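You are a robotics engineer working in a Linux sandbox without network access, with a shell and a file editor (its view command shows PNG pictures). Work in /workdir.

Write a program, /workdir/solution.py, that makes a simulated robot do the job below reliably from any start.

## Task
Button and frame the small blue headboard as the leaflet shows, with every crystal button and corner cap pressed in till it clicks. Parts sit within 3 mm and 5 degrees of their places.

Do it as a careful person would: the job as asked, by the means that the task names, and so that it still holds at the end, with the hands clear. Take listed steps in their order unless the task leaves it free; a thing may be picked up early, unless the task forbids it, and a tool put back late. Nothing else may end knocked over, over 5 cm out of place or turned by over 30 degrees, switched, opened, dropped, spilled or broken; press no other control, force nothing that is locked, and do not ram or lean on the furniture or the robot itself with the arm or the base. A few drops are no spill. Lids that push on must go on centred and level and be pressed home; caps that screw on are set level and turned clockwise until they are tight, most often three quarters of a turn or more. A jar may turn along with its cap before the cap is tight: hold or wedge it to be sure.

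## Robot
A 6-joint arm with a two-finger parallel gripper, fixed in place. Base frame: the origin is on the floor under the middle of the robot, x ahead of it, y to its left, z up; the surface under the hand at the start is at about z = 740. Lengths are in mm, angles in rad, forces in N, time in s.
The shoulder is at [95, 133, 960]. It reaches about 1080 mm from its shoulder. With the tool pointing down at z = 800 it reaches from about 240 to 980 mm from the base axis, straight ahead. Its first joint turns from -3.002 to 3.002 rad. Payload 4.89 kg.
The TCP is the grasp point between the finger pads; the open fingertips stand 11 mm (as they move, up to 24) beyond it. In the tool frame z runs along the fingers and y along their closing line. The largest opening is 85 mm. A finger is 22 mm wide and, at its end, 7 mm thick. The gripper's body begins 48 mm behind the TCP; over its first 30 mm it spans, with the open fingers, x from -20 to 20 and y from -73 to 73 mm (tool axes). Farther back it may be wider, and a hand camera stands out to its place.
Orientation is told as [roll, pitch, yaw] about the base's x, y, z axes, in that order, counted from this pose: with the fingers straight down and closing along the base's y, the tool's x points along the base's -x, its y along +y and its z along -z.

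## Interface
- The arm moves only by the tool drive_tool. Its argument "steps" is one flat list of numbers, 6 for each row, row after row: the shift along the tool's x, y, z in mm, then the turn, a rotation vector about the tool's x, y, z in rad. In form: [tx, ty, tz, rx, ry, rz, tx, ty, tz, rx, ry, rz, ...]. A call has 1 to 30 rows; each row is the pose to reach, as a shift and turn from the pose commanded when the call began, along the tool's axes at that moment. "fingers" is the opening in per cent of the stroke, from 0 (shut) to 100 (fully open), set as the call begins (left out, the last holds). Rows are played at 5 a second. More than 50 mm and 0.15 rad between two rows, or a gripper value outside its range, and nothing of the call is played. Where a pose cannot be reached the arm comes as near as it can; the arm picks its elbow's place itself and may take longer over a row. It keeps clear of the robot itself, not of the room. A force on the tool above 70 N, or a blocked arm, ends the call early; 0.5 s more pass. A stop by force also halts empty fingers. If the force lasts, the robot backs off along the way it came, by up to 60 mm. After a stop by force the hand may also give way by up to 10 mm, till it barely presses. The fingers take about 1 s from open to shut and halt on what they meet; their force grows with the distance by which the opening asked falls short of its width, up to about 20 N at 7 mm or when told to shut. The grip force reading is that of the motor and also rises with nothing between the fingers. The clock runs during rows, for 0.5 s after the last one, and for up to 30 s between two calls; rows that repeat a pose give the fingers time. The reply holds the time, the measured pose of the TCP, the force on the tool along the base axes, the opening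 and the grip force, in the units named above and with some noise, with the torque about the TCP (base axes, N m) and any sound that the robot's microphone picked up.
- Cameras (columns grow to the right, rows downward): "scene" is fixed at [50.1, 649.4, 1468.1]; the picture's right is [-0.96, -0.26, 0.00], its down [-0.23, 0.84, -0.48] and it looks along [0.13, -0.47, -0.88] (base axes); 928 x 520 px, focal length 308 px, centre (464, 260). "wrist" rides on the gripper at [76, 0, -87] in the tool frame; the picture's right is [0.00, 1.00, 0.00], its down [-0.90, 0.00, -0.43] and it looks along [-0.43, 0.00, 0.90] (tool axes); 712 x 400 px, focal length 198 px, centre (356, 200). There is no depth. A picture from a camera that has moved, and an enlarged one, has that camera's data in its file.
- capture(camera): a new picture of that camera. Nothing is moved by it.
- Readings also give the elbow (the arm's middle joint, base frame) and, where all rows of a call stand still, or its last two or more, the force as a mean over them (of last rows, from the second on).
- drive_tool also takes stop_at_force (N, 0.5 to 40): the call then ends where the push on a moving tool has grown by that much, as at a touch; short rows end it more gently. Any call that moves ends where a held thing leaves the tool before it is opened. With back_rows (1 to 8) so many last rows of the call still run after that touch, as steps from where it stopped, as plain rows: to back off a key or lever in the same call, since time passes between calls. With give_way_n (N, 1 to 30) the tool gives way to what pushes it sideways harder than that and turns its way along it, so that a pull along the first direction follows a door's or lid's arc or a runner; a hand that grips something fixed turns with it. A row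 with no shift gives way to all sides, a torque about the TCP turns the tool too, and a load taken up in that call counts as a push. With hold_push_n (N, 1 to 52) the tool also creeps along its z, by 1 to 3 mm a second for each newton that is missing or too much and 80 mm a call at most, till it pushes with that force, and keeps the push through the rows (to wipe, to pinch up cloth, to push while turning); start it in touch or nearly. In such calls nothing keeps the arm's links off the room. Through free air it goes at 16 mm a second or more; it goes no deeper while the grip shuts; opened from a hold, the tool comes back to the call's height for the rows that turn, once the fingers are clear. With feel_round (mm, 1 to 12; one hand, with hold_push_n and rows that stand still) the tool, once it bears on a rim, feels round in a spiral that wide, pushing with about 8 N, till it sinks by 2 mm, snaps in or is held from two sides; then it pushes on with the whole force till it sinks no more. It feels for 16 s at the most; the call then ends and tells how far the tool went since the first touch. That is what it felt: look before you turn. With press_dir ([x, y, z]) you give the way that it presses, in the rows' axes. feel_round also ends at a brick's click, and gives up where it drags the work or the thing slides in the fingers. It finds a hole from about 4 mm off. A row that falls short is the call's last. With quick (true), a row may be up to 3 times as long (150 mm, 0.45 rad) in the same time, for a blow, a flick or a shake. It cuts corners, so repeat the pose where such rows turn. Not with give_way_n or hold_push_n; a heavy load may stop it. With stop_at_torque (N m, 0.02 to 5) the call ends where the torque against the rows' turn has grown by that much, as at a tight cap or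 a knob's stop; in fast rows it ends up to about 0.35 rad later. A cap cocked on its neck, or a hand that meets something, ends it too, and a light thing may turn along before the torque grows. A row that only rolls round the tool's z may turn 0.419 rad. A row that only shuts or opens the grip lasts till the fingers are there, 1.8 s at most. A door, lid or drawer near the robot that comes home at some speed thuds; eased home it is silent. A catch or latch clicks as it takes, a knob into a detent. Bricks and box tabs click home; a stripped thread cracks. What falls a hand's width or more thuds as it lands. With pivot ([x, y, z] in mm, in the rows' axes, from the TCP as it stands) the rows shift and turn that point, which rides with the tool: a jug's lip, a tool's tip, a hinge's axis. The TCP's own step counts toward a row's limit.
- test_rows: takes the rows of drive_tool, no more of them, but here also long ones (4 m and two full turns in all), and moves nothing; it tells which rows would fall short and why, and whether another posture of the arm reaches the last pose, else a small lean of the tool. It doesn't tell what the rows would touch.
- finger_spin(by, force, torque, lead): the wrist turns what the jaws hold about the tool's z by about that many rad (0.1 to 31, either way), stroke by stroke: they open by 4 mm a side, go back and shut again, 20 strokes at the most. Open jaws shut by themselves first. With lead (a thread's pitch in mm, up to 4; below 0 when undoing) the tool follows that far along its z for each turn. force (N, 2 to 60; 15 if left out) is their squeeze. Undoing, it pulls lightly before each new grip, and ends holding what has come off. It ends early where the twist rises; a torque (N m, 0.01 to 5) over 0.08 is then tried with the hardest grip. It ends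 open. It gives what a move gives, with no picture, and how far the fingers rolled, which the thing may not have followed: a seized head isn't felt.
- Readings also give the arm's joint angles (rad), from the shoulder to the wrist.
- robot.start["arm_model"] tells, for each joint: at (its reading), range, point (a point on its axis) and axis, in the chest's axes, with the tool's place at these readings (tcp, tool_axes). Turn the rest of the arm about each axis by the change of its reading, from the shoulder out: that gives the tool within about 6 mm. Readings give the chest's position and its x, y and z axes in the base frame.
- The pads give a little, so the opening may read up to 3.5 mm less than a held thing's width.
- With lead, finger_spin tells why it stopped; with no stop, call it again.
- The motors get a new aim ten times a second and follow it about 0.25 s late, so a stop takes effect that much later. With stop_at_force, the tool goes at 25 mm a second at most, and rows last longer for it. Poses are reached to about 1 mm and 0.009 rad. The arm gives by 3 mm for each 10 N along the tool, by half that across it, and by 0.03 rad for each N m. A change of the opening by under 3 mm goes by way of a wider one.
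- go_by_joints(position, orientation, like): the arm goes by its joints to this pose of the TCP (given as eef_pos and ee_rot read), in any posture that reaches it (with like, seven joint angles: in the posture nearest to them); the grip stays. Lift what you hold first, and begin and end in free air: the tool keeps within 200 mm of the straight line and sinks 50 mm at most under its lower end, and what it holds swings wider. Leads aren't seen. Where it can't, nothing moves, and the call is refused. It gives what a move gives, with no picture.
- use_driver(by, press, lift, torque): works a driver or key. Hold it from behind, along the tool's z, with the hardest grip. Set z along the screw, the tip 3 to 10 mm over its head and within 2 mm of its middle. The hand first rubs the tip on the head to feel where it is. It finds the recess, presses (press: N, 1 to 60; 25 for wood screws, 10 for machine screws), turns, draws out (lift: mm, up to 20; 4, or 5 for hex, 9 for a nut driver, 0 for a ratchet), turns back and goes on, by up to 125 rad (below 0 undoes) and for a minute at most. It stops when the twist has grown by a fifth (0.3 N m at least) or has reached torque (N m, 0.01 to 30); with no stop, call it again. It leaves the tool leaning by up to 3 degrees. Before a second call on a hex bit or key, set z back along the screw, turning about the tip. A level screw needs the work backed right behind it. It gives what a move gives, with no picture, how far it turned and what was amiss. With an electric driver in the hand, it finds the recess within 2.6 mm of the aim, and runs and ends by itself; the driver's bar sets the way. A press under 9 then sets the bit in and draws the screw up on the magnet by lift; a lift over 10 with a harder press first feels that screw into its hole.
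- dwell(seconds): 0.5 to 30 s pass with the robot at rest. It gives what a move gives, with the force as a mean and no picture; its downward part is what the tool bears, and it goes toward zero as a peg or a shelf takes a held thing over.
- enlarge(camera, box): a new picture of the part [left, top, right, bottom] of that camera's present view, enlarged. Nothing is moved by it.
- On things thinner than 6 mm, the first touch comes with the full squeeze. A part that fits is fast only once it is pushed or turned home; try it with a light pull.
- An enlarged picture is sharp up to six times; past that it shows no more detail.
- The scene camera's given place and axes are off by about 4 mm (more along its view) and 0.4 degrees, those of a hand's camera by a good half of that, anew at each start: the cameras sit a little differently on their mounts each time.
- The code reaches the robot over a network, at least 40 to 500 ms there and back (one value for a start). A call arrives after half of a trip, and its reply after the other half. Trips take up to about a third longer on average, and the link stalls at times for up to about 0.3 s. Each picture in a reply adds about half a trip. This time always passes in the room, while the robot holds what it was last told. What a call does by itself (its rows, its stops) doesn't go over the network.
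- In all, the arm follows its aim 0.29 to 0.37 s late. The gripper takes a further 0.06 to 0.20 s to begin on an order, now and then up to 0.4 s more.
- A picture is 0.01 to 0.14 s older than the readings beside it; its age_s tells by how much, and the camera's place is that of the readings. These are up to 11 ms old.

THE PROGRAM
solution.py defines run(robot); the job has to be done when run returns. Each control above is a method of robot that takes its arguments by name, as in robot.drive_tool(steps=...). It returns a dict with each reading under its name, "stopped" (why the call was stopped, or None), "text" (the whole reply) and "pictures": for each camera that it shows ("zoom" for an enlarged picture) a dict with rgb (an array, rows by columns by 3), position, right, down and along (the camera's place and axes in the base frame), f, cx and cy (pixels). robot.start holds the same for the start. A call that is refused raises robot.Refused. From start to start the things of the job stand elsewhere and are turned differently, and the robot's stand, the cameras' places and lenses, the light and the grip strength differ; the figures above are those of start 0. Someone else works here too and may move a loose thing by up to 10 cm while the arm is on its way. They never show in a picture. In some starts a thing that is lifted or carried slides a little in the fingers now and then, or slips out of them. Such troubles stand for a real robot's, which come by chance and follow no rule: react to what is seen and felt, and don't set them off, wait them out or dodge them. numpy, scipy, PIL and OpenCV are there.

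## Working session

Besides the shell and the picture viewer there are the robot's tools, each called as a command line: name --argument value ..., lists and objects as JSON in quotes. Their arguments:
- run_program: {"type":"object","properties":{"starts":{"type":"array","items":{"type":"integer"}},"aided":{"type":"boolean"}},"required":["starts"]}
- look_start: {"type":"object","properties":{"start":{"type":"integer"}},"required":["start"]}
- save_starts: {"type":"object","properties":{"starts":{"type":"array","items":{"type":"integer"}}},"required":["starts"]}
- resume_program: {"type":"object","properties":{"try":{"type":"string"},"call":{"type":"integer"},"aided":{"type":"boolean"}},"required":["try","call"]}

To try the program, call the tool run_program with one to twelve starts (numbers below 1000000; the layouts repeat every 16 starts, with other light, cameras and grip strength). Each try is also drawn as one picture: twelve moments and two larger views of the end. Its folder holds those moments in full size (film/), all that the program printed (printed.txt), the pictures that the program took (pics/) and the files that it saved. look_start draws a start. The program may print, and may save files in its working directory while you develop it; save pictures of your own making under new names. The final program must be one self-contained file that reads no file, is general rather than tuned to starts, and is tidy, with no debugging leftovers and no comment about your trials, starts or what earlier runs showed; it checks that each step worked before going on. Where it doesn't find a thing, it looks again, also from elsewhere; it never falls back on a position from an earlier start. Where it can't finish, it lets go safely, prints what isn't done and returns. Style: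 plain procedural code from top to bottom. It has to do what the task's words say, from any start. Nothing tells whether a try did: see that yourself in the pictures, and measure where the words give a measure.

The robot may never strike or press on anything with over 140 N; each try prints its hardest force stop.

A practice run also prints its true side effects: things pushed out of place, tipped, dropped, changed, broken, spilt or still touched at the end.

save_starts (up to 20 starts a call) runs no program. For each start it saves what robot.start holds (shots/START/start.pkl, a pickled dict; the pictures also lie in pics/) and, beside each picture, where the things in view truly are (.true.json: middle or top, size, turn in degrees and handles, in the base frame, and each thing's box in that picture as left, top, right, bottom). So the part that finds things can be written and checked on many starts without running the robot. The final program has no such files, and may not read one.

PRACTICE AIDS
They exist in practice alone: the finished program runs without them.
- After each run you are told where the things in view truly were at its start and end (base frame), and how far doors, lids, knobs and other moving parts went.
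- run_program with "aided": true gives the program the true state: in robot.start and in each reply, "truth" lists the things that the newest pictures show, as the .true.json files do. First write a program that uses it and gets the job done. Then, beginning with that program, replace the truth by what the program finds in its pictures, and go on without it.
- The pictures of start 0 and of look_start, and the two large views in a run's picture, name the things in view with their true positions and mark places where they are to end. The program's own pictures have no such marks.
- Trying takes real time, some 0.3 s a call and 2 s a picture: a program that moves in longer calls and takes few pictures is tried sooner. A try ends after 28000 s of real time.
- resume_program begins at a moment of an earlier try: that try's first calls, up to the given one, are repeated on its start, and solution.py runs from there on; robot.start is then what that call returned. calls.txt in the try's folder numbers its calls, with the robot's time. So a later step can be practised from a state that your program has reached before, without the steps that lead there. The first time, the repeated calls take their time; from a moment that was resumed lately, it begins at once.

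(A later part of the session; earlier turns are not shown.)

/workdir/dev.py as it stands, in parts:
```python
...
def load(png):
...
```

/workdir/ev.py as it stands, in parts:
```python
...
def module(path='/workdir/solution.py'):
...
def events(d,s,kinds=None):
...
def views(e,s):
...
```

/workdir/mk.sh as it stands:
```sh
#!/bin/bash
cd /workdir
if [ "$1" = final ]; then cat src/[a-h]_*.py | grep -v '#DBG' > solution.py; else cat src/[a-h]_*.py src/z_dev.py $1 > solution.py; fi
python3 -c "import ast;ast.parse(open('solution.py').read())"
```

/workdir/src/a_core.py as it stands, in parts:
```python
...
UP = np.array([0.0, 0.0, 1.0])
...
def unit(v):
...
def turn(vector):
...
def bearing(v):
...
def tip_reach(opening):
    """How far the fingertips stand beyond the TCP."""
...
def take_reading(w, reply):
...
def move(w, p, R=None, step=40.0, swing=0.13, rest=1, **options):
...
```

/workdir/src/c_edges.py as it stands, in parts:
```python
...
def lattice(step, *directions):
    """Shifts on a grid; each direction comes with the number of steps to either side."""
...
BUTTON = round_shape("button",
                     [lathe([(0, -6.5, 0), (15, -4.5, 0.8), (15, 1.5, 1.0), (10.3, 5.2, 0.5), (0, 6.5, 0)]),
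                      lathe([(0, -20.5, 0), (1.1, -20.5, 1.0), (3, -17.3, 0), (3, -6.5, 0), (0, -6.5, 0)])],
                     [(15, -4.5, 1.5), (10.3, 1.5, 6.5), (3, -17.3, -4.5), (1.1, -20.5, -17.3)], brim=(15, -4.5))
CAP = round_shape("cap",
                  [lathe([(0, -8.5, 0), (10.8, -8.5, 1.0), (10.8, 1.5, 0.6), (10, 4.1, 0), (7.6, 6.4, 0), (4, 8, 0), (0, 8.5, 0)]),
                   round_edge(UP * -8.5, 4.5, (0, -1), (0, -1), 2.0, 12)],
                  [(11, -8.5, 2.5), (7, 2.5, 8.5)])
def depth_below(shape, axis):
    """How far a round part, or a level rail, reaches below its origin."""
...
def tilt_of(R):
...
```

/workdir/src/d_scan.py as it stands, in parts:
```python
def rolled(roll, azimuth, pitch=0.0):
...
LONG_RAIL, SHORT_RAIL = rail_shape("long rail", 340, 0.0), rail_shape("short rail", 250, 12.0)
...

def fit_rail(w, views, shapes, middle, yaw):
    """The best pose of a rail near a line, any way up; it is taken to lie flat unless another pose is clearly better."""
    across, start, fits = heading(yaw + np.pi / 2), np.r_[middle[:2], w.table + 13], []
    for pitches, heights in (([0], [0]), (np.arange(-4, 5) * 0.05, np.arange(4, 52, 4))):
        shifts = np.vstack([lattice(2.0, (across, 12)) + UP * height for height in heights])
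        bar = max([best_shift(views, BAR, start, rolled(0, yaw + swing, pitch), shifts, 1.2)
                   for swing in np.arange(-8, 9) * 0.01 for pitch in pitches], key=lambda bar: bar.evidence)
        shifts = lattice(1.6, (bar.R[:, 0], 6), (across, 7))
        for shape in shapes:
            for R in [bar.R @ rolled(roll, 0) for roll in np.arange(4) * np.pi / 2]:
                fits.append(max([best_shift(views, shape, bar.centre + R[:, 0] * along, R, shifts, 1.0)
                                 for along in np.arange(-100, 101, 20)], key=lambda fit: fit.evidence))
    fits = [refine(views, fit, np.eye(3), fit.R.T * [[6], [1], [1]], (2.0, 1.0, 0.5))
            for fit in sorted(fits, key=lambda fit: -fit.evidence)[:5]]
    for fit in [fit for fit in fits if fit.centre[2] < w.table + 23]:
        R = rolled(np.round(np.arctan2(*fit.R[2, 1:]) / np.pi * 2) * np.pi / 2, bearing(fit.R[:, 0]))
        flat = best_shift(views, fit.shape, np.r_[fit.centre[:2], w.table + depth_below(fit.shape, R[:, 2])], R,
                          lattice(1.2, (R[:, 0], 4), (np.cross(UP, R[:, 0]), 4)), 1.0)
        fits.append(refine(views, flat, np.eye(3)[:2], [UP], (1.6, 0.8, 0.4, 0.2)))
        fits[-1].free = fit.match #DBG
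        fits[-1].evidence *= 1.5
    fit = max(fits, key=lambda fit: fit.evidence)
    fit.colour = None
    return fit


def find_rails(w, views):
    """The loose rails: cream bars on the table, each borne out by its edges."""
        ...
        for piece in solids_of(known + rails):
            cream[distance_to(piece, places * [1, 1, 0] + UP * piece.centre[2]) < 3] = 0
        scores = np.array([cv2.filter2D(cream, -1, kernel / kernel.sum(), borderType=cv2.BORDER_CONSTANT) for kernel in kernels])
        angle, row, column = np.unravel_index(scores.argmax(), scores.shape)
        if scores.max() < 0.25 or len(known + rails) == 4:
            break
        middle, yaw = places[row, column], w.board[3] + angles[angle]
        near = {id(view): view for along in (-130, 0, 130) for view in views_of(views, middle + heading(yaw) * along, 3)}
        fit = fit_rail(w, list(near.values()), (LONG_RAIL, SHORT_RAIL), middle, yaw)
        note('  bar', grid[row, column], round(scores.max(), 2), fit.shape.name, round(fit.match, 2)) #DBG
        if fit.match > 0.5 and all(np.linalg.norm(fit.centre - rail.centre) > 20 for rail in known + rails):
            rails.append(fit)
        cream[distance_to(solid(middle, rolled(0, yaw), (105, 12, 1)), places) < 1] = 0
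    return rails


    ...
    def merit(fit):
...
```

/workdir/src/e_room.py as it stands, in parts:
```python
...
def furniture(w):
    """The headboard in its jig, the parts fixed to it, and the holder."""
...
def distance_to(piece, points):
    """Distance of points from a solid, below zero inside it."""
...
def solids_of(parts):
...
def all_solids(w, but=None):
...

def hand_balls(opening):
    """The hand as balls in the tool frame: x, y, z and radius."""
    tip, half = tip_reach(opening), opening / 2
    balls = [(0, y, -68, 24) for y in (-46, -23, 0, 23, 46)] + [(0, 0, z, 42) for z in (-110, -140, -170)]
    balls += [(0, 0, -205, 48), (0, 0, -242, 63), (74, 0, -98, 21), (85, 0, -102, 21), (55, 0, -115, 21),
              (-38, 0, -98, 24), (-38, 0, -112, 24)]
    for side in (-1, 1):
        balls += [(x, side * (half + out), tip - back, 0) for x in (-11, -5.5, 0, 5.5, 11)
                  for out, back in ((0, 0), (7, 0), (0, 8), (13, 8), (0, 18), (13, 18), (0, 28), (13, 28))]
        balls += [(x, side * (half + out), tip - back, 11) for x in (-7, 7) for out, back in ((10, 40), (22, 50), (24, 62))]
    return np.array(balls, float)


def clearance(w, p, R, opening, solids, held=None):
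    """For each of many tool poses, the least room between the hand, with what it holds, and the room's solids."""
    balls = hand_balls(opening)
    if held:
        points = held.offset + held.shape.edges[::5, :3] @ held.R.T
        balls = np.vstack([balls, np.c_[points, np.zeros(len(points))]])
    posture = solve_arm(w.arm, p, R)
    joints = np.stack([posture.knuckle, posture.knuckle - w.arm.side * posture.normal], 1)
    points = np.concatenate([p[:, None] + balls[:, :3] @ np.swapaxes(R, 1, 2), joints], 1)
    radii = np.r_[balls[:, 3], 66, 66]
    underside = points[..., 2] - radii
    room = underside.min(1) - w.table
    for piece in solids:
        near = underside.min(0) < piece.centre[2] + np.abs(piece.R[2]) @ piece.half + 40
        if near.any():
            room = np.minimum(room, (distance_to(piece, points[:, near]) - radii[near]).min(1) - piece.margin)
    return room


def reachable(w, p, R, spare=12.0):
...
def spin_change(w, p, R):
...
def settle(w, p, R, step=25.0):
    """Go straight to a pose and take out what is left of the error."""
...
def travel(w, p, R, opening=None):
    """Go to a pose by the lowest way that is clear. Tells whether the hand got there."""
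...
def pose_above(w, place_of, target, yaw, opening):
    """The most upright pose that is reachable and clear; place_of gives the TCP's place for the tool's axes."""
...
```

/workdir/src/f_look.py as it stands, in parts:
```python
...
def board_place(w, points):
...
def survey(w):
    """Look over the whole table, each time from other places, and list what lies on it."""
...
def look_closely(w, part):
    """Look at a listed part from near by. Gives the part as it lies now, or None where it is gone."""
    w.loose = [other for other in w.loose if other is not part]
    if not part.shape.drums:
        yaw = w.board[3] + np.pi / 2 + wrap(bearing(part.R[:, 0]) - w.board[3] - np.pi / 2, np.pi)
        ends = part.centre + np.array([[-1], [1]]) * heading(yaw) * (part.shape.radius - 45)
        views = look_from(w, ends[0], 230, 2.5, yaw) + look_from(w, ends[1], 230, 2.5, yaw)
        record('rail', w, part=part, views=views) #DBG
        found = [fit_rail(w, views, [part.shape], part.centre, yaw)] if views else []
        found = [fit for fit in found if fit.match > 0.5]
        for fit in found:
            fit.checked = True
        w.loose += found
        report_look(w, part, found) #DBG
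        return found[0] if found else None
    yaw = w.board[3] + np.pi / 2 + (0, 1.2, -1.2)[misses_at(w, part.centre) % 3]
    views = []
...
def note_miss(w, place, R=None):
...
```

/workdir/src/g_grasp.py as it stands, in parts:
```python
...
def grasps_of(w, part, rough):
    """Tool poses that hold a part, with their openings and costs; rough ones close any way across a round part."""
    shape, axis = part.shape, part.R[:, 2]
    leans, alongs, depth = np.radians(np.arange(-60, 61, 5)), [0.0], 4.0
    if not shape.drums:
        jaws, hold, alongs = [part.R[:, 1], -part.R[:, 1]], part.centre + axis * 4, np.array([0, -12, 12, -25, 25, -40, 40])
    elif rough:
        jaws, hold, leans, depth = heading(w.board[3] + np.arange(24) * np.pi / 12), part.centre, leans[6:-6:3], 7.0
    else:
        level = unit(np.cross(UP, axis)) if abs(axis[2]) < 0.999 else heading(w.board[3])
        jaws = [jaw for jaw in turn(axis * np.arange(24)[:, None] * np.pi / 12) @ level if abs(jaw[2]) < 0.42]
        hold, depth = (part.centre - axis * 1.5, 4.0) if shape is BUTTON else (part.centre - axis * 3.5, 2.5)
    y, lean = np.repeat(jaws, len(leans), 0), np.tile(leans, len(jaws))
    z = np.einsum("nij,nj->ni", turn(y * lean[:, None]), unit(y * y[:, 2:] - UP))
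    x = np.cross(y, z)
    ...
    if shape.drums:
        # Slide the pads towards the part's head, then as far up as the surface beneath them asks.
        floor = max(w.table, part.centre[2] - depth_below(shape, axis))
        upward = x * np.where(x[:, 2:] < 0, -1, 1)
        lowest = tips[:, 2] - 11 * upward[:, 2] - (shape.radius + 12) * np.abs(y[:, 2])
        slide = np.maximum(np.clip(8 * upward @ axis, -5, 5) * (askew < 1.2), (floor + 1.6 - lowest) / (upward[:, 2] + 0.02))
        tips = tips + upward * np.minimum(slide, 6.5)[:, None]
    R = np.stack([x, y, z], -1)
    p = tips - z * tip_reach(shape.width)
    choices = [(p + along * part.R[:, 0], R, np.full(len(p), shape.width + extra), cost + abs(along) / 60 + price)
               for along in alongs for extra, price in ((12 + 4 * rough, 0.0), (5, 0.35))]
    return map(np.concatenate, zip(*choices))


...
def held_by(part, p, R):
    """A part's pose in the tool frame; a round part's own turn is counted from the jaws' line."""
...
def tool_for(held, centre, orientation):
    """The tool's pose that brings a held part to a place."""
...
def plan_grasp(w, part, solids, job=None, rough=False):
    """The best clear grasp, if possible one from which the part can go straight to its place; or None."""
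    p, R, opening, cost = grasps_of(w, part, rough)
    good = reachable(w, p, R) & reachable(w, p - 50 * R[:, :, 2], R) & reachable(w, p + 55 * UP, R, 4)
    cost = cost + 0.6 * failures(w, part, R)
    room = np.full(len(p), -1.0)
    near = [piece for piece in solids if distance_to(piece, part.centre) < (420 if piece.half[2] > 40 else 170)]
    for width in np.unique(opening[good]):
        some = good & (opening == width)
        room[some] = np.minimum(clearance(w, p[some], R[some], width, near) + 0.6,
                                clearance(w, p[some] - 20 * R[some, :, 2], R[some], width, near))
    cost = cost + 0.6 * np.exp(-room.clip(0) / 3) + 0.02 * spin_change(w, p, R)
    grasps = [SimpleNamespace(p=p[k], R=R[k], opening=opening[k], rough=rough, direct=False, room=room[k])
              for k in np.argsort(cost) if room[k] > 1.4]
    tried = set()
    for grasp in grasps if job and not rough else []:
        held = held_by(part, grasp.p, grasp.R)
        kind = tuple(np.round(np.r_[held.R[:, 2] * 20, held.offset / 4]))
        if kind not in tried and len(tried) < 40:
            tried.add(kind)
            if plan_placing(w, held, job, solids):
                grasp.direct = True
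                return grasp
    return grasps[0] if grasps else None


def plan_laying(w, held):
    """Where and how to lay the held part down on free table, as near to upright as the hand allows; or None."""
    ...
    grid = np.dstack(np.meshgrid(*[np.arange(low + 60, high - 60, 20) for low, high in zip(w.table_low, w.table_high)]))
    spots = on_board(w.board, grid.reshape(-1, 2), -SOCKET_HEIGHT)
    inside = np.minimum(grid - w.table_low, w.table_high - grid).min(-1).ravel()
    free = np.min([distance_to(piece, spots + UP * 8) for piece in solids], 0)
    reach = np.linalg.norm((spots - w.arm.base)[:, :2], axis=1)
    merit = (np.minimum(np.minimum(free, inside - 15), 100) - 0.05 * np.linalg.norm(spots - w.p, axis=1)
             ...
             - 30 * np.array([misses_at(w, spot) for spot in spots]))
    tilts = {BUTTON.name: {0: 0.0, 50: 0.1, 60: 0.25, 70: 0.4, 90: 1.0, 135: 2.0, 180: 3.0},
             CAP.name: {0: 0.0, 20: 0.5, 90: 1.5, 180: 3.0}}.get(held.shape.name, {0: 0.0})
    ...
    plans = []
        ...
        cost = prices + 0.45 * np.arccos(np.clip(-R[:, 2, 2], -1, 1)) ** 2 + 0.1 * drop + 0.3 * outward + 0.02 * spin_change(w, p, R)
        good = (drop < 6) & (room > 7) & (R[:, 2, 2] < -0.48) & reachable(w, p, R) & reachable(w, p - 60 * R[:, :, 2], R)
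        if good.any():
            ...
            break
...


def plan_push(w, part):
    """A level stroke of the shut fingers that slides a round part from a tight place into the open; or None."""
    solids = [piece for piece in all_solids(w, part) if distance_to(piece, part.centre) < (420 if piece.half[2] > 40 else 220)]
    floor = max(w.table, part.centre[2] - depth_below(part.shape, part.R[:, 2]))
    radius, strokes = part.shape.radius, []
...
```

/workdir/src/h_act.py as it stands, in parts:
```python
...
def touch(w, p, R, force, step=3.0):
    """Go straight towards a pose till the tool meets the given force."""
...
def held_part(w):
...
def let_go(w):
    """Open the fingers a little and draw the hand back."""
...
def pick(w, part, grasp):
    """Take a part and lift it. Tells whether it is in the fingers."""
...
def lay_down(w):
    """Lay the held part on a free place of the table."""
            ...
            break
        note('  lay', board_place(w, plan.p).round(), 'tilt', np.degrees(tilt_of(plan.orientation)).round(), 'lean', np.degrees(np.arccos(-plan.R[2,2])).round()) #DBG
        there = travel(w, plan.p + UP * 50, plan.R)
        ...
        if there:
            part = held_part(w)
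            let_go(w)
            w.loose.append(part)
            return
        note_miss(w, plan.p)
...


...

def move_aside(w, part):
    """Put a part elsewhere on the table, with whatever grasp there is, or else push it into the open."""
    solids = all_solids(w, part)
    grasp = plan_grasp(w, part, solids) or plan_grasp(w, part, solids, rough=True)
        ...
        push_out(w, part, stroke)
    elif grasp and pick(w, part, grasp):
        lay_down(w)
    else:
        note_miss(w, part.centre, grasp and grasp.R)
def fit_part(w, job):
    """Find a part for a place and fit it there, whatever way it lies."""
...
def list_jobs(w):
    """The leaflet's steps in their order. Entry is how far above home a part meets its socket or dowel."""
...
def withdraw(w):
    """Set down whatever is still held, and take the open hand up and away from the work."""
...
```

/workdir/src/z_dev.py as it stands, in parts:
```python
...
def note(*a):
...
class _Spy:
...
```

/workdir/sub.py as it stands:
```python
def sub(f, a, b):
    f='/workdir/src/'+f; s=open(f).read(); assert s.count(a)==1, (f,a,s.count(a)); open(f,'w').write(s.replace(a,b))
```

```bash
cd /workdir && cat > br2.py <<'E'
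import ev, dev, viz, numpy as np, sys, time, glob, resource
np.set_printoptions(precision=1,suppress=True)
s=ev.module()
for d in sys.argv[1:]:
  out=[]
  for e in list(ev.events(d,s,['rail'])):
    V=ev.views(e,s); w=e.w; p=e.part
    f=s.fit_rail(w,V,[p.shape],p.centre+np.random.uniform(-8,8,3),s.bearing(p.R[:,0])+np.random.uniform(-.04,.04))
    T=[t for t in e.truth if 'rail' in t['name']]
    t=min(T,key=lambda t:np.linalg.norm(f.centre-t['centre'])); er=np.linalg.norm(f.centre-t['centre'])
    bad=er>2.5 or abs(np.degrees(s.tilt_of(f.R))-t['tilt'])>3
    out.append('%s m%.2f e%.1f%s'%(f.shape.name[:1],f.match,er,' BAD(t%d/%d)'%(np.degrees(s.tilt_of(f.R)),t['tilt']) if bad else ''))
  print(d[5:],' | '.join(out),flush=True)
E
(python3 br2.py $(awk 'NR%2' o2) > o0 2>&1 &  python3 br2.py $(awk 'NR%2==0' o2) > o1 2>&1; wait); cat o0 o1; sed -n 445,456p runs/013_start3/calls.txt
```

```text
011_start10 l m0.91 e1.3 | l m0.91 e1.2 | s m0.95 e1.1 | s m0.94 e1.6
011_start4 
011_start7 l m0.91 e1.6 | l m0.91 e0.9 | s m0.91 e0.8 | s m0.92 e1.6
012_start0 l m0.91 e1.0 | l m0.93 e0.9 | s m0.92 e0.7 | s m0.93 e1.1
012_start13 l m0.90 e1.3 | l m0.96 e1.5 | s m0.95 e1.4 | s m0.95 e1.6
012_start3 
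012_start5 l m0.87 e1.2 | l m0.91 e1.1 | s m0.93 e0.8 | s m0.91 e1.4 | s m0.93 e1.4
013_start12 l m0.91 e1.2 | l m0.85 e0.8 | s m0.93 e1.2 | s m0.92 e1.2
013_start19 l m0.91 e1.2 | l m0.92 e1.6 | s m0.94 e1.5 | s m0.91 e0.9
013_start3 l m0.85 e1.4 | l m0.88 e1.8
011_start2 l m0.79 e1.5 | l m0.82 e1.4 | s m0.87 e1.4 | s m0.82 e1.1
011_start6 l m0.92 e0.8 | l m0.90 e1.5 | s m0.97 e0.7 | s m0.93 e0.8
011_start8 l m0.86 e1.1 | l m0.84 e0.8 | s m0.92 e0.4 | s m0.94 e0.9
012_start11 l m0.89 e1.6 | l m0.93 e1.7 | s m0.94 e1.3 | s m0.91 e1.4
012_start14 l m0.87 e1.7 | l m0.87 e2.0 | s m0.93 e1.2 | s m0.89 e1.4
012_start4 l m0.88 e1.1 | l m0.94 e0.6 | s m0.93 e0.9 | s m0.91 e0.7
012_start9 l m0.93 e0.4 | l m0.94 e0.6 | s m0.91 e0.7 | s m0.94 e0.8
013_start15 l m0.88 e2.0 | l m0.90 e1.9 | s m0.83 e1.6 | s m0.89 e0.9 | s m0.87 e1.3
013_start21 l m0.87 e0.6 | l m0.87 e0.5 | s m0.88 e0.6 | s m0.90 e1.0
445 648.3 s drive_tool
446 649.2 s drive_tool
447 650.2 s drive_tool
448 651.9 s drive_tool
449 653.9 s drive_tool
450 656.1 s drive_tool
451 658.5 s drive_tool
452 658.6 s enlarge
453 660.5 s drive_tool
454 660.6 s enlarge
455 662.7 s drive_tool
456 662.8 s enlarge
```

```bash
cd /workdir && python3 - <<'E'
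from sub import sub
sub('g_grasp.py','''    shape, axis = part.shape, part.R[:, 2]
''','''    shape, axis, width = part.shape, part.R[:, 2], part.shape.width
''')
sub('g_grasp.py','''        jaws, hold, alongs = [part.R[:, 1], -part.R[:, 1]], part.centre + axis * 4, np.array([0, -12, 12, -25, 25, -40, 40])
''','''        jaw, axis, width = (axis, part.R[:, 1], 24.0) if abs(axis[2]) < 0.707 else (part.R[:, 1], axis, width)
        axis = axis * np.sign(axis[2])
        jaws, hold, alongs = [jaw, -jaw], part.centre + axis * 4, np.array([0, -12, 12, -25, 25, -40, 40])
''')
sub('g_grasp.py','tip_reach(shape.width)\n','tip_reach(width)\n')
sub('g_grasp.py','np.full(len(p), shape.width + extra)','np.full(len(p), width + extra)')
t=open('src/g_grasp.py').read()
a=t.index('    tilts = {BUTTON.name'); b=t.index('def plan_push')
t=t[:a]+'''    # From the tilts between the steady ones a part falls towards upright when it is let go.
    tilts = {BUTTON.name: {0: 0.0, 50: 0.1, 60: 0.25, 70: 0.4, 90: 1.0, 135: 2.0, 180: 3.0},
             CAP.name: {0: 0.0, 20: 0.5, 90: 1.5, 180: 3.0}}.get(held.shape.name, {0: 0.0, 36: 0.7, 90: 3.0, 120: 3.5, 180: 6.0})
    choices = [((tipped if held.shape.drums else rolled)(np.radians(tilt * sign), w.board[3] + yaw), price)
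               for tilt, price in tilts.items() for sign in (1, -1) for yaw in np.arange(24) * np.pi / 12]
    orientations, prices = map(np.array, zip(*[choice for choice in choices if (choice[0] @ held.R.T)[2, 2] < -0.45] or choices))
    depths = np.array([depth_below(held.shape, R[:, 2]) for R in orientations])
    plans = []
    for index in np.argsort(-merit)[slice(6) if held.shape.drums else slice(0, 400, 3)]:
        p, R = tool_for(held, spots[index] + UP * (depths[:, None] + 0.8), orientations)
        drop = np.maximum(1.2 - clearance(w, p, R, held.width + 12, []), 0)
        p = p + UP * drop[:, None]
        room = clearance(w, p + UP * 8, R, held.width + 12, solids, held)
        outward = np.abs(R[:, :, 2] @ unit((spots[index] - w.arm.base) * [1, 1, 0]))
        cost = (prices + 0.45 * np.arccos(np.clip(-R[:, 2, 2], -1, 1)) ** 2 + 0.1 * drop + 0.3 * outward
                + 0.02 * spin_change(w, p, R) - 0.01 * merit[index])
        good = (drop < 0.5 * held.shape.radius) & (room > 7) & reachable(w, p, R) & reachable(w, p - 60 * R[:, :, 2], R)
        if good.any():
            k = np.where(good, cost, np.inf).argmin()
            plans.append(SimpleNamespace(p=p[k], R=R[k], cost=cost[k], orientation=orientations[k]))
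            plans[-1].drop = drop[k] #DBG
    return min(plans, key=lambda plan: plan.cost, default=None)


'''+t[b:]
open('src/g_grasp.py','w').write(t)
sub('e_room.py','held.shape.edges[::5, :3]','held.shape.edges[::5 if held.shape.drums else 2, :3]')
E
./mk.sh; cat > q9.py <<'E'
import ev, dev, viz, numpy as np, sys, glob, cv2, time
np.set_printoptions(precision=2,suppress=True)
s=ev.module(); s.note=lambda *a:None
e=list(ev.events('runs/013_start3',s,['survey']))[1]; V=ev.views(e,s); w=e.w
w.loose=s.find_rails(w,V)
part=w.loose[0]
job=s.list_jobs(w)[10]
for roll in (None,180,-90,0):
    if roll is not None: part.R=s.rolled(np.radians(roll),s.bearing(part.R[:,0])); part.centre[2]=w.table+s.depth_below(part.shape,part.R[:,2])
    g=s.plan_grasp(w,part,s.all_solids(w,part),job)
    print(g.direct,g.opening,np.degrees(np.arccos(-g.R[2,2])),g.room)
    h=s.held_by(part,g.p,g.R); h.width=g.opening-12; w.p,w.R=g.p+s.UP*50,g.R
    L=w.loose; w.loose=L[1:]; t0=time.time()
    pl=s.plan_laying(w,h); w.loose=L
    print(roll,s.board_place(w,pl.p),'roll',np.degrees(s.tilt_of(pl.orientation)),'lean',np.degrees(np.arccos(-pl.R[2,2])),'drop',pl.drop,'dir',np.degrees(s.bearing(pl.orientation[:,0])-w.board[3]),time.time()-t0)
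E
python3 q9.py
```

```text
False 36.0 9.999999999999975 7.212773832145514
None [ 481.17 -126.12] roll 36.00000000000002 lean 54.629917051125965 drop 3.3734134517088252 dir 45.0 15.203216791152954
False 40.0 9.999999999999975 5.222774991129635
180 [ 481.99 -126.87] roll 119.99999999999999 lean 60.501295768896355 drop 7.198343058678188 dir 45.0 26.431105136871338
False 36.0 9.999999999999975 7.212773832145503
-90 [ 481.17 -126.12] roll 36.00000000000002 lean 54.629917051125965 drop 3.3734134517088252 dir 45.0 13.962253332138062
True 40.0 9.999999999999975 5.222774991129635
0 [ 470.89 -113.33] roll 0.0 lean 9.999999999999975 drop 0.0 dir 105.0 21.54087471961975
```

```bash
cd /workdir && python3 - <<'E'
from sub import sub
sub('e_room.py','''def hand_balls(opening):''','''def nearby(solids, place, reach):
    """The solids that a hand working within reach of a place may meet."""
    return [piece for piece in solids if distance_to(piece, place) < reach + 250 * (piece.half[2] > 40)]


def hand_balls(opening):''')
sub('g_grasp.py','''    near = [piece for piece in solids if distance_to(piece, part.centre) < (420 if piece.half[2] > 40 else 170)]
''','''    near = nearby(solids, part.centre, 170)
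''')
sub('g_grasp.py','''    solids = [piece for piece in all_solids(w, part) if distance_to(piece, part.centre) < (420 if piece.half[2] > 40 else 220)]
''','''    solids = nearby(all_solids(w, part), part.centre, 220)
''')
sub('g_grasp.py','held.width + 12, solids, held)','held.width + 12, nearby(solids, spots[index], 200), held)')
sub('g_grasp.py','slice(0, 400, 3)','slice(0, 400, 7)')
E
cat > src/x_resume.py <<'E'

def _load(d, kind, k):
    class U(_pickle.Unpickler):
        def persistent_load(self, p):
            return globals()[p[1]] if p[0] == 'shape' else None
    f, es = open('/workdir/runs/' + d + '/events.pkl', 'rb'), []
    while True:
        try: e = U(f).load()
        except EOFError: break
        if e['kind'] == kind: es.append(e)
    return es[k]['w']
def _resume(robot, d, kind, k):
    w = _load(d, kind, k); w.robot = robot; take_reading(w, robot.start); w.held = None
    for p in w.fixed + w.loose: pass
    return w
E
cat > src/x_r1.py <<'E'
def run(robot):
    robot = _Spy(robot)
    w = _resume(robot, '013_start3', 'survey', 1)
    w.lost = True
    try:
        for job in list_jobs(w)[len(w.fixed):14]:
            note('JOB', len(w.fixed), job.name, w.reply['clock'])
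            fit_part(w, job)
    except Trouble as t: print(t)
    withdraw(w); print(' ' * 3000 + 'end')
E
./mk.sh "src/x_resume.py src/x_r1.py"; python3 q9.py
```

```text
False 36.0 9.999999999999975 7.212773832145514
None [ 481.17 -126.12] roll 36.00000000000002 lean 54.629917051125965 drop 3.3734134517088252 dir 45.0 1.8772244453430176
False 40.0 9.999999999999975 5.222774991129635
180 [ 481.99 -126.87] roll 119.99999999999999 lean 60.501295768896355 drop 7.198343058678188 dir 45.0 2.9789369106292725
False 36.0 9.999999999999975 7.212773832145503
-90 [ 481.17 -126.12] roll 36.00000000000002 lean 54.629917051125965 drop 3.3734134517088252 dir 45.0 1.4540245532989502
True 40.0 9.999999999999975 5.222774991129635
0 [ 470.89 -113.33] roll 0.0 lean 9.999999999999975 drop 0.0 dir 105.0 2.3131015300750732
```

resume_program --try "013_start3" --call 450 --aided true

```text
start 3: the program ran to its end; ended at 938 s after 179 calls; force stops 0; side effects: none; picture: runs/014_start3/film.png
truly, at the start (base frame, mm): long frame rail middle [910.0, 47.0, 752.0], turned 45.0 degrees; short frame rail middle [766.0, 82.0, 752.0], turned 42.0 degrees; long frame rail middle [1020.0, 31.0, 752.0], turned 40.0 degrees; short frame rail middle [886.0, 128.0, 752.0], turned -134.0 degrees; clear crystal button middle [341.0, 453.0, 754.0], turned -42.0 degrees; clear crystal button middle [477.0, 265.0, 754.0], turned 180.0 degrees; clear crystal button middle [264.0, 523.0, 754.0], turned 54.0 degrees; clear crystal button middle [433.0, 421.0, 754.0], turned -157.0 degrees; clear crystal button middle [531.0, 688.0, 754.0], turned 153.0 degrees; clear crystal button middle [587.0, 590.0, 754.0], turned 15.0 degrees; amber crystal button middle [332.0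, 732.0, 750.0], turned -175.0 degrees; amber crystal button middle [307.0, 675.0, 754.0], turned 98.0 degrees; amber crystal button middle [343.0, 517.0, 754.0], turned -139.0 degrees; amber crystal button middle [445.0, 738.0, 754.0], turned -153.0 degrees; corner cap middle [447.0, 383.0, 748.0], turned -171.0 degrees; corner cap middle [675.0, 510.0, 748.0], turned -53.0 degrees
truly, at the end (base frame, mm): long frame rail middle [583.0, 227.0, 764.0], turned 135.0 degrees; short frame rail middle [550.0, 416.0, 764.0], turned 45.0 degrees; long frame rail middle [738.0, 385.0, 764.0], turned 136.0 degrees; short frame rail middle [772.0, 197.0, 764.0], turned -135.0 degrees; clear crystal button middle [733.0, 235.0, 768.0], turned -71.0 degrees; clear crystal button middle [670.0, 219.0, 768.0], turned 162.0 degrees; clear crystal button middle [650.0, 393.0, 768.0], turned 29.0 degrees; clear crystal button middle [747.0, 298.0, 768.0], turned -173.0 degrees; clear crystal button middle [573.0, 315.0, 768.0], turned 118.0 degrees; clear crystal button middle [587.0, 378.0, 768.0], turned -1.0 degrees; amber crystal button middle [621.0, 267.0, 768.0], turned 141.0 degrees; amber crystal button middle [699.0, 345.0, 768.0], turned -171.0 degrees; amber crystal button middle [684.0, 282.0, 768.0], turned -167.0 degrees; amber crystal button middle [636.0, 330.0, 768.0], turned -177.0 degrees; corner cap middle [447.0, 383.0, 748.0], turned -171.0 degrees; corner cap middle [675.0, 510.0, 748.0], turned -53.0 degrees
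                                                                                                                                                                                                                                                                                                                                                                                                                                                                                                                                                                                                                                                                                                                                                                                                                                                                                                                                                                                                                                                                                                                                                                                                                                                                                                                                                                                                                                                                                                                                                                                                                                                                                                                                                                                                                                                                                                                                                                                                                                                                                                                                                                                                                                                                                                                                                                                                                                                                                                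                                                                                                end
```

```bash
cd /workdir && cut -c1-170 runs/014_start3/printed.txt | grep -v '^ *$' | head -70
```

```text
JOB 10 long rail 659.4
  bar [442. 110.] 0.86 long rail 0.82
  bar [286.  14.] 0.84 short rail 0.73
  bar [234. -82.] 0.82 short rail 0.74
  bar [358.  46.] 0.81 long rail 0.74
SURVEY call 34 table [-590. -230.] [595. 365.] holder [-336.   42.] leaflet [ -3. 215.]
    lon [441  55] t0 m0.82 e[ 0.5 -0.5 -0.4] g0.00 b0.00 f0.93
    sho [286  31] t0 m0.73 e[ 0.3 -1.  -0.4] g0.00 b0.00 f0.80
    sho [233 -85] t0 m0.74 e[ 1.1 -0.4 -0.4] g0.00 b0.00 f0.83
    lon [361  -9] t0 m0.74 e[ 1.  -1.1 -0.4] g0.00 b0.00 f0.85
    cap [-132  155] t0 m0.98 e[ 0.2 -1.8 -0.2] g0.23 b0.00 f0.00
    cap [-205  -95] t0 m0.79 e[-0.2 -1.5  0.5] g0.28 b0.00 f0.00
    cap [-192 -183] t0 m0.75 FALSE g0.27 b0.00 f0.00
    cap [   6 -181] t0 m0.73 FALSE g0.31 b0.00 f0.00
    clbut [ 617 -248] t50 m0.30 FALSE g0.05 b0.00 f0.00
 look 38 [441.  55.] lon [441  55] t0 m0.87 e[ 0.2 -1.  -0.4]
  grasp ('direct', 'lean 15 T 14 open 40 room 11.1')
  hover 0.87 [ 0.   0.5 -0. ]
  down [ 0.4  0.2 -0.1] [-0.8 -0.4 -0.1] False
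  grip 28.1 [-0.8  0.6  1.6]
  insert (0, 0) height 7.4 stop 7.0 [ 0.2  0.3 -1.5] False False lean 15.0
  press 8 height -0.2 [-0.3 -0.2  0.5] True False
JOB 11 long rail 781.3
 look 73 [361.  -9.] lon [361  -9] t0 m0.91 e[ 1.2 -1.2 -0.4]
  grasp ('direct', 'lean 0 T 0 open 40 room 13.9')
  hover 0.96 [0.  0.3 0. ]
  down [-0.6  0.5 -0.3] [ 0.2  1.3 -1.6] False
  grip 28.1 [-0.2 -0.4 -0.1]
    sink 26.8 [0.4 0.4 1. ] [-0.3 -0.4 -1.3]
  insert (0, 0) height 4.0 stop 3.0 [-0.3 -0.4 -1.3] False False lean 0.0
  press 8 height -0.1 [ 0.4 -0.3 -0.4] True False
JOB 12 short rail 835.1
 look 110 [233. -85.] sho [234 -86] t0 m0.92 e[ 0.7 -1.3 -0.4]
  grasp ('direct', 'lean 0 T 0 open 40 room 6.8')
  hover 0.96 [-0.   0.3  0. ]
  down [0.3 0.6 0.5] [ 0.   0.  -0.2] False
  grip 27.9 [-1.2 -0.5  0.1]
  insert (0, 0) height 4.5 stop 4.0 [-0.1 -0.3 -1.3] False False lean 0.0
  press 8 height -0.1 [-0.2  0.4  0.5] True False
JOB 13 short rail 886.3
 look 145 [286.  31.] sho [287  32] t0 m0.89 e[ 1.1 -0.6 -0.4]
  grasp ('direct', 'lean 0 T 0 open 40 room 13.9')
  hover 0.93 [-0.   0.2  0. ]
  down [ 0.   0.3 -0.2] [-0.8 -0.8 -0.4] False
  grip 28.1 [-0.9 -0.4  0.1]
    sink 13.3 [0.3 0.5 0.3] [ 0.2  0.9 -0.2]
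  insert (0, 0) height 4.3 stop 4.0 [ 0.2  0.9 -0.2] False False lean 0.0
  press 8 height 0.1 [-0.1  0.2  0.5] True False
```

```bash
cd /workdir && python3 - <<'E'
from sub import sub
sub('h_act.py','''def move_aside(w, part):
    """Put a part elsewhere on the table, with whatever grasp there is, or else push it into the open."""
''','''def drag_out(w, part):
    """Draw a rail sideways, away from what lies against it, with the shut fingers pressed on its top."""
    note_miss(w, part.centre)
    solids, across = all_solids(w, part), unit(np.cross(UP, part.R[:, 0]))
    line = part.centre + np.linspace(-1, 1, 25)[:, None] * part.R[:, 0] * part.shape.radius
    way = max((across, -across), key=lambda way: sum(np.min([distance_to(piece, line + way * far) for piece in solids], 0).clip(0, 30).sum()
                                                    for far in (15, 30)))
    top = part.centre + UP * depth_below(part.shape, part.R[:, 2]) - way * 3
    pose = pose_above(w, lambda R: top + UP * 45 - R[:, 2] * tip_reach(0), top, bearing(part.R[:, 0]), 20)
    if not (pose and travel(w, *pose, opening=0)):
        return
    p, R = pose
    settle(w, p - UP * 33, R)
    touch(w, p - UP * 55, R, 4, 2.5)
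    note('  drag', board_place(w, top).round(), (w.p - p).round(1), w.force) #DBG
    if w.reply["stopped"]:
        move(w, w.p + way * 24, R, step=2, rest=0, hold_push_n=5)
        note('  dragged', (w.p - p).round(1), w.force, w.reply['stopped']) #DBG
        part.centre = part.centre + way * 12
    move(w, w.p + UP * 45, R, step=12)


def move_aside(w, part):
    """Put a part elsewhere on the table, with whatever grasp there is, or else slide it into the open."""
''')
sub('h_act.py','''    elif grasp and pick(w, part, grasp):
        lay_down(w)
''','''    elif not (grasp or part.shape.drums):
        drag_out(w, part)
    elif grasp and pick(w, part, grasp):
        lay_down(w)
''')
E
cat > src/x_r2.py <<'E'
def _flip(w, part):
    part = look_closely(w, part)
    g = plan_grasp(w, part, all_solids(w, part)); assert pick(w, part, g)
    w.held.R = w.held.R @ rolled(np.pi, 0); lay_down(w)
    return w.loose[-1]
def run(robot):
    robot = _Spy(robot)
    w = _resume(robot, '014_start3', 'rail', 0)
    survey(w)
    L = sorted([p for p in w.loose if not p.shape.drums], key=lambda p: board_place(w, p.centre)[0])   # s s l l
    _flip(w, _flip(w, L[3]))
    # lay the second short rail against the first long one
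    part = look_closely(w, L[1]); g = plan_grasp(w, part, all_solids(w, part)); assert pick(w, part, g)
    t = L[2]; side = t.R[:, 1] * np.sign(t.R[:, 1] @ (part.centre - t.centre))
    O = t.R if t.R[:, 0] @ part.R[:, 0] > 0 else t.R @ turn(UP * np.pi)
    p, R = tool_for(w.held, t.centre + side * 31 + UP * 15, O)
    settle(w, p + UP * 20, R); settle(w, p, R); let_go(w)
    _flip(w, L[0])
    note('STAGED', robot.n)
    w.lost = True
    try:
        for job in list_jobs(w)[len(w.fixed):14]:
            note('JOB', len(w.fixed), job.name, w.reply['clock'])
            fit_part(w, job)
    except Trouble as t: print(t)
    withdraw(w); print(' ' * 3000 + 'end')
E
./mk.sh "src/x_resume.py src/x_r2.py"
```

```text
(no output)
```

resume_program --try "013_start3" --call 450 --aided true

```text
start 3: the program ran to its end; ended at 1788 s after 750 calls; force stops 0; side effects: none; picture: runs/015_start3/film.png
truly, at the start (base frame, mm): long frame rail middle [910.0, 47.0, 752.0], turned 45.0 degrees; short frame rail middle [766.0, 82.0, 752.0], turned 42.0 degrees; long frame rail middle [1020.0, 31.0, 752.0], turned 40.0 degrees; short frame rail middle [886.0, 128.0, 752.0], turned -134.0 degrees; clear crystal button middle [341.0, 453.0, 754.0], turned -42.0 degrees; clear crystal button middle [477.0, 265.0, 754.0], turned 180.0 degrees; clear crystal button middle [264.0, 523.0, 754.0], turned 54.0 degrees; clear crystal button middle [433.0, 421.0, 754.0], turned -157.0 degrees; clear crystal button middle [531.0, 688.0, 754.0], turned 153.0 degrees; clear crystal button middle [587.0, 590.0, 754.0], turned 15.0 degrees; amber crystal button middle [332.0, 732.0, 750.0], turned -175.0 degrees; amber crystal button middle [307.0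, 675.0, 754.0], turned 98.0 degrees; amber crystal button middle [343.0, 517.0, 754.0], turned -139.0 degrees; amber crystal button middle [445.0, 738.0, 754.0], turned -153.0 degrees; corner cap middle [447.0, 383.0, 748.0], turned -171.0 degrees; corner cap middle [675.0, 510.0, 748.0], turned -53.0 degrees
truly, at the end (base frame, mm): long frame rail middle [582.0, 227.0, 764.0], turned 135.0 degrees; short frame rail middle [548.0, 416.0, 764.0], turned 45.0 degrees; long frame rail middle [738.0, 386.0, 764.0], turned -45.0 degrees; short frame rail middle [771.0, 197.0, 764.0], turned -134.0 degrees; clear crystal button middle [732.0, 235.0, 768.0], turned -71.0 degrees; clear crystal button middle [669.0, 219.0, 768.0], turned 162.0 degrees; clear crystal button middle [650.0, 393.0, 768.0], turned 29.0 degrees; clear crystal button middle [746.0, 298.0, 768.0], turned -173.0 degrees; clear crystal button middle [572.0, 315.0, 768.0], turned 118.0 degrees; clear crystal button middle [587.0, 378.0, 768.0], turned -2.0 degrees; amber crystal button middle [621.0, 267.0, 768.0], turned 141.0 degrees; amber crystal button middle [698.0, 345.0, 768.0], turned -171.0 degrees; amber crystal button middle [684.0, 282.0, 768.0], turned -168.0 degrees; amber crystal button middle [635.0, 330.0, 768.0], turned -177.0 degrees; corner cap middle [447.0, 383.0, 748.0], turned -171.0 degrees; corner cap middle [675.0, 510.0, 748.0], turned -53.0 degrees
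                                                                                                                                                                                                                                                                                                                                                                                                                                                                                                                                                                                                                                                                                                                                                                                                                                                                                                                                                                                                                                                                                                                                                                                                                                                                                                                                                                                                                                                                                                                                                                                                                                                                                                                                                                                                                                                                                                                                                                                                                                                                                                                                                                                                                                                                                                                                                                                                                                                                                                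                                                                                                end
```

```bash
cd /workdir && cut -c1-170 runs/015_start3/printed.txt | grep -v '^ *$' | grep -v "^  bar\|^    cap\|hover\|  down" | head -90
```

```text
SURVEY call 34 table [-590. -230.] [595. 365.] holder [-336.   42.] leaflet [ -3. 215.]
    lon [441  55] t0 m0.74 e[-0.1 -0.7 -0.4] g0.00 b0.00 f0.83
    sho [286  32] t0 m0.77 e[ 0.8 -0.3 -0.4] g0.00 b0.00 f0.85
    lon [361  -9] t0 m0.76 e[ 0.6 -1.1 -0.4] g0.00 b0.00 f0.61
    sho [233 -85] t0 m0.78 e[ 1.  -0.9 -0.4] g0.00 b0.00 f0.86
    clbut [-604  -59] t65 m0.34 FALSE g0.08 b0.00 f0.00
 look 38 [441.  55.] lon [441  55] t0 m0.87 e[ 0.3 -1.  -0.4]
  grip 28.0 [-0.2 -0.4  1. ]
  lay [ 481. -128.] tilt 120.0 lean 61.0
 look 66 [ 470. -111.] lon [ 461 -102] t4 m0.71 WRONG(long f t3 [-0.8 -2.   7.6])
  grip 28.4 [-0.2  0.5 -0.6]
  lay [ 500. -148.] tilt 120.0 lean 60.0
 look 92 [286.  32.] sho [287  32] t0 m0.87 e[ 0.9 -0.8 -0.4]
  grip 28.0 [-0.7 -0.2  0.5]
 look 123 [233. -85.] sho [234 -85] t0 m0.87 e[ 0.8 -1.3 -0.4]
  grip 28.2 [0.5 0.4 0. ]
  lay [ 230. -151.] tilt 120.0 lean 60.0
STAGED 145
JOB 10 long rail 890.0
SURVEY call 179 table [-590. -230.] [595. 365.] holder [-336.   43.] leaflet [ -3. 215.]
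    lon [361  -9] t0 m0.69 e[-0.3 -1.2 -0.4] g0.00 b0.00 f0.79
    sho [ 267 -149] t0 m0.78 e[ 0.6 -1.2 -0.4] g0.00 b0.00 f0.71
    lon [ 483 -119] t0 m0.71 e[ 0.7 -1.3 -0.4] g0.00 b0.00 f0.81
    sho [331 -10] t0 m0.68 e[ 0.3 -1.4 -0.4] g0.00 b0.00 f0.76
    clbut [-607  179] t24 m0.35 FALSE g0.09 b0.00 f0.00
    clbut [ 594 -243] t83 m0.35 FALSE g0.09 b0.00 f0.00
 look 183 [ 483. -119.] lon [ 483 -120] t0 m0.92 e[ 0.7 -1.5 -0.4]
  grasp ('direct', 'lean 0 T 0 open 40 room 13.9')
  grip 28.0 [-1.6  0.8  0.5]
  insert (0, 0) height 4.6 stop 4.0 [ 0.2  0.7 -0.9] False False lean 0.0
  press 8 height -0.1 [ 0.5 -0.8  0.8] True False
JOB 11 long rail 1009.2
 look 216 [361.  -9.] lon [330 -50] t0 m0.56 FALSE
  grasp ('direct', 'lean 0 T 0 open 40 room 6.2')
 look 232 [330. -50.] lon [333  40] t0 m0.64 FALSE
  grasp ('direct', 'lean 0 T 0 open 40 room 6.4')
 look 248 [332.  40.] lon [331  35] t0 m0.51 FALSE
  grasp ('direct', 'lean 0 T 0 open 40 room 5.3')
 look 264 [333.  35.] lon [331 -52] t6 m0.79 FALSE
  grasp ('direct', 'lean 6 T 1 open 40 room 4.8')
 look 280 [332. -52.] lon [332  36] t180 m0.74 FALSE
  grasp ('aside', 'lean 20 T 160 open 40 room 6.4')
 look 296 [333.  36.] lon [330 -52] t0 m0.63 FALSE
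  grasp ('direct', 'lean 20 T 20 open 40 room 6.3')
 look 312 [330. -52.] lon [333  40] t0 m0.63 FALSE
  grasp ('direct', 'lean 20 T 20 open 40 room 6.2')
 look 324 [333.  40.] lon [330 -52] t0 m0.66 FALSE
  grasp ('direct', 'lean 20 T 20 open 40 room 6.0')
 look 338 [330. -52.] lon [333  40] t0 m0.62 FALSE
  grasp ('direct', 'lean 0 T 0 open 40 room 6.3')
 look 354 [332.  40.] lon [330 -54] t180 m0.86 FALSE
  grasp ('aside', 'lean 20 T 160 open 40 room 5.7')
 look 368 [330. -54.] lon [332  40] t0 m0.65 FALSE
  grasp ('direct', 'lean 0 T 0 open 40 room 6.5')
 look 381 [333.  40.] lon [331  35] t0 m0.52 FALSE
  grasp ('direct', 'lean 39 T 40 open 40 room 5.5')
 look 397 [332.  35.] lon [331 -53] t6 m0.80 FALSE
  grasp ('direct', 'lean 20 T 23 open 40 room 5.1')
 look 410 [331. -53.] lon [333  40] t0 m0.64 FALSE
  grasp ('direct', 'lean 20 T 20 open 40 room 5.9')
 look 426 [332.  40.] lon [330 -54] t180 m0.89 FALSE
  grasp ('aside', 'lean 0 T 180 open 40 room 5.8')
 look 442 [330. -54.] lon [333  40] t0 m0.64 FALSE
  grasp ('direct', 'lean 39 T 39 open 40 room 5.3')
 look 458 [333.  40.] lon [330 -54] t4 m0.89 FALSE
  grasp ('direct', 'lean 2 T 3 open 40 room 5.5')
 look 474 [331. -54.] lon [333  40] t0 m0.65 FALSE
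  grasp ('direct', 'lean 20 T 20 open 40 room 6.2')
 look 489 [333.  40.] lon [331 -54] t4 m0.91 FALSE
  grasp ('direct', 'lean 40 T 36 open 40 room 4.9')
 look 505 [331. -54.] lon [332  36] t180 m0.78 FALSE
  grasp ('aside', 'lean 0 T 180 open 40 room 6.4')
 look 521 [332.  36.] lon [330 -54] t4 m0.88 FALSE
  grasp ('direct', 'lean 40 T 35 open 40 room 5.6')
 look 535 [330. -54.] lon [333  36] t180 m0.80 FALSE
  grasp ('aside', 'lean 0 T 180 open 40 room 6.2')
 look 551 [332.  36.] lon [332  35] t0 m0.52 FALSE
  grasp ('direct', 'lean 39 T 39 open 40 room 5.7')
 look 567 [332.  35.] lon [331 -53] t6 m0.79 FALSE
  grasp ('direct', 'lean 20 T 16 open 40 room 5.0')
 look 582 [331. -53.] lon [332  36] t180 m0.84 FALSE
  grasp ('aside', 'lean 20 T 160 open 40 room 6.3')
 look 596 [332.  36.] lon [332  35] t0 m0.53 FALSE
  grasp ('direct', 'lean 40 T 40 open 40 room 5.7')
 look 611 [332.  35.] lon [337 -54] t180 m0.74 FALSE
  grasp None
 look 615 [331. -10.] sho [331  -9] t0 m0.89 e[ 1.  -1.4 -0.4]
 look 628 [337. -54.] lon [366   9] t0 m0.81 e[ 0.9 -0.8 -0.4]
  grasp None
 look 632 [331.  -9.] sho [331  -9] t0 m0.86 e[ 1.1 -1.2 -0.4]
```

```bash
cd /workdir && cut -c1-170 runs/015_start3/printed.txt | grep -v '^ *$' | grep -v "^  bar\|^    cap\|hover\|  down" | tail -n +91 | head -40
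```

```text
  drag [334.  -9.] [ -0.1   0.8 -45.1] [-0.3 -0.1 -0.2]
  dragged [-15.8  17.7 -45. ] [ 1.9 -2.1  4.8] None
 look 644 [366.   9.] lon [366   8] t0 m0.88 e[ 0.7 -1.2 -0.4]
  grasp ('direct', 'lean 0 T 0 open 33 room 2.9')
  grip 28.1 [ 0.  -0.1  1. ]
  insert (0, 0) height 4.1 stop 4.0 [-0.4  0.1 -0.7] False False lean 0.0
  press 8 height -0.0 [-0.1  0.   1.1] True False
JOB 12 short rail 1683.3
 look 679 [ 267. -149.] sho [ 267 -150] t0 m0.83 e[ 0.8 -1.6 -0.4]
  grasp ('direct', 'lean 0 T 0 open 40 room 6.3')
  grip 28.1 [0.  0.9 0.9]
    sink 5.4 [-0.7  1.4  0.3] [ 1.6 -0.2 -0.6]
  insert (0, 0) height 5.3 stop 5.0 [ 1.6 -0.2 -0.6] False False lean 0.0
  press 8 height -0.1 [ 0.4  0.7 -0.5] True False
JOB 13 short rail 1736.0
 look 716 [319.  -9.] sho [308  -8] t0 m0.92 e[ 0.9 -1.2 -0.4]
  grasp ('direct', 'lean 0 T 0 open 40 room 13.9')
  grip 28.0 [ 0.2 -0.2  0.4]
    sink 6.6 [-0.8  0.4  1.1] [ 0.2  0.7 -0.4]
  insert (0, 0) height 5.1 stop 4.0 [ 0.2  0.7 -0.4] False False lean 0.0
  press 8 height -0.1 [-0.1 -0.2  0.7] True False
```

```bash
cd /workdir && python3 - <<'E'
from sub import sub
sub('g_grasp.py','''        axis = axis * np.sign(axis[2])
        jaws, hold, alongs = [jaw, -jaw], part.centre + axis * 4, np.array([0, -12, 12, -25, 25, -40, 40])
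''','''        axis = axis * np.sign(axis[2])
        # A fallen rail is held by its upper rim, so that its corner can reach the table when it is rolled over.
        hold = part.centre + axis * (4 if part.R[2, 2] > 0.707 else 23 - width / 2)
        jaws, alongs = [jaw, -jaw], np.array([0, -12, 12, -25, 25, -40, 40])
''')
sub('g_grasp.py','''spots[index] + UP * (depths[:, None] + 0.8), orientations)
        drop = np.maximum(1.2 - clearance(w, p, R, held.width + 12, []), 0)
''','''spots[index] + UP * (depths[:, None] + gap), orientations)
        drop = np.maximum(1.5 * gap - clearance(w, p, R, held.width + (12 if held.shape.drums else 6), []), 0)
''')
sub('g_grasp.py','''    plans = []
    for index in''','''    plans, gap = [], 0.8 if held.shape.drums else -0.8
    for index in''')
sub('g_grasp.py','(drop < 0.5 * held.shape.radius)','(drop < 6)')
sub('g_grasp.py','120: 3.5','122: 3.5')
sub('d_scan.py','def fit_rail(w, views, shapes, middle, yaw):','def fit_rail(w, views, shapes, middle, yaw, others):')
sub('d_scan.py','''        shifts = np.vstack([lattice(2.0, (across, 12)) + UP * height for height in heights])
''','''        shifts = np.vstack([lattice(2.0, (across, 10)) + UP * height for height in heights])
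        taken = np.any([distance_to(piece, start + shifts) < 8 for piece in furniture(w) + solids_of(others)], 0)
        shifts = shifts if taken.all() else shifts[~taken]
''')
sub('d_scan.py','(LONG_RAIL, SHORT_RAIL), middle, yaw)','(LONG_RAIL, SHORT_RAIL), middle, yaw, rails)')
sub('f_look.py','[part.shape], part.centre, yaw)','[part.shape], part.centre, yaw, w.loose)')
sub('h_act.py',"'lean', np.degrees(np.arccos(-plan.R[2,2])).round()) #DBG","'lean', np.degrees(np.arccos(-plan.R[2,2])).round(), 'drop', plan.drop.round(1)) #DBG")
sub('h_act.py',"""            part = held_part(w)
            let_go(w)
""","""            part = held_part(w)
            note('  laid', (w.p - plan.p).round(1), w.force, bool(w.reply['stopped'])) #DBG
            let_go(w)
""")
sub('x_r2.py','''    g = plan_grasp(w, part, all_solids(w, part)); assert pick(w, part, g)
    w.held.R = w.held.R @ rolled(np.pi, 0); lay_down(w)
''','''    part.R = part.R @ rolled(np.pi, 0)
    g = plan_grasp(w, part, all_solids(w, part)); R = part.R; part.R = R @ rolled(np.pi, 0); assert pick(w, part, g)
    w.held.R = w.held.R @ rolled(np.pi, 0); lay_down(w)
''')
E
./mk.sh "src/x_resume.py src/x_r2.py"; sed -i 's/s.bearing(p.R\[:,0\])+np.random.uniform(-.04,.04))/s.bearing(p.R[:,0])+np.random.uniform(-.04,.04),w.loose)/' br2.py; python3 q9.py; python3 br2.py runs/015_start3
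```

```text
False 36.0 9.999999999999975 8.3767613084203
None [ 485.17 -130.12] roll 36.00000000000002 lean 54.629917051125965 drop 0.0 dir 45.0 2.3732986450195312
False 40.0 9.999999999999975 5.233310580339642Traceback (most recent call last):
  File "/workdir/q9.py", line 15, in <module>
    print(roll,s.board_place(w,pl.p),'roll',np.degrees(s.tilt_of(pl.orientation)),'lean',np.degrees(np.arccos(-pl.R[2,2])),'drop',pl.drop,'dir',np.degrees(s.bearing(pl.orientation[:,0])-w.board[3]),time.time()-t0)
                               ^^^^
AttributeError: 'NoneType' object has no attribute 'p'
Traceback (most recent call last):
  File "/workdir/br2.py", line 7, in <module>
    V=ev.views(e,s); w=e.w; p=e.part
  File "/workdir/ev.py", line 32, in views
    f=files(e.dir)[v.n]
      ~~~~~^^^^^^^
  File "/workdir/ev.py", line 27, in files
    assert len(fs)==len(calls),(len(fs),len(calls))
           ^^^^^^^^^^^^^^^^^^^
AssertionError: (145, 225)
```

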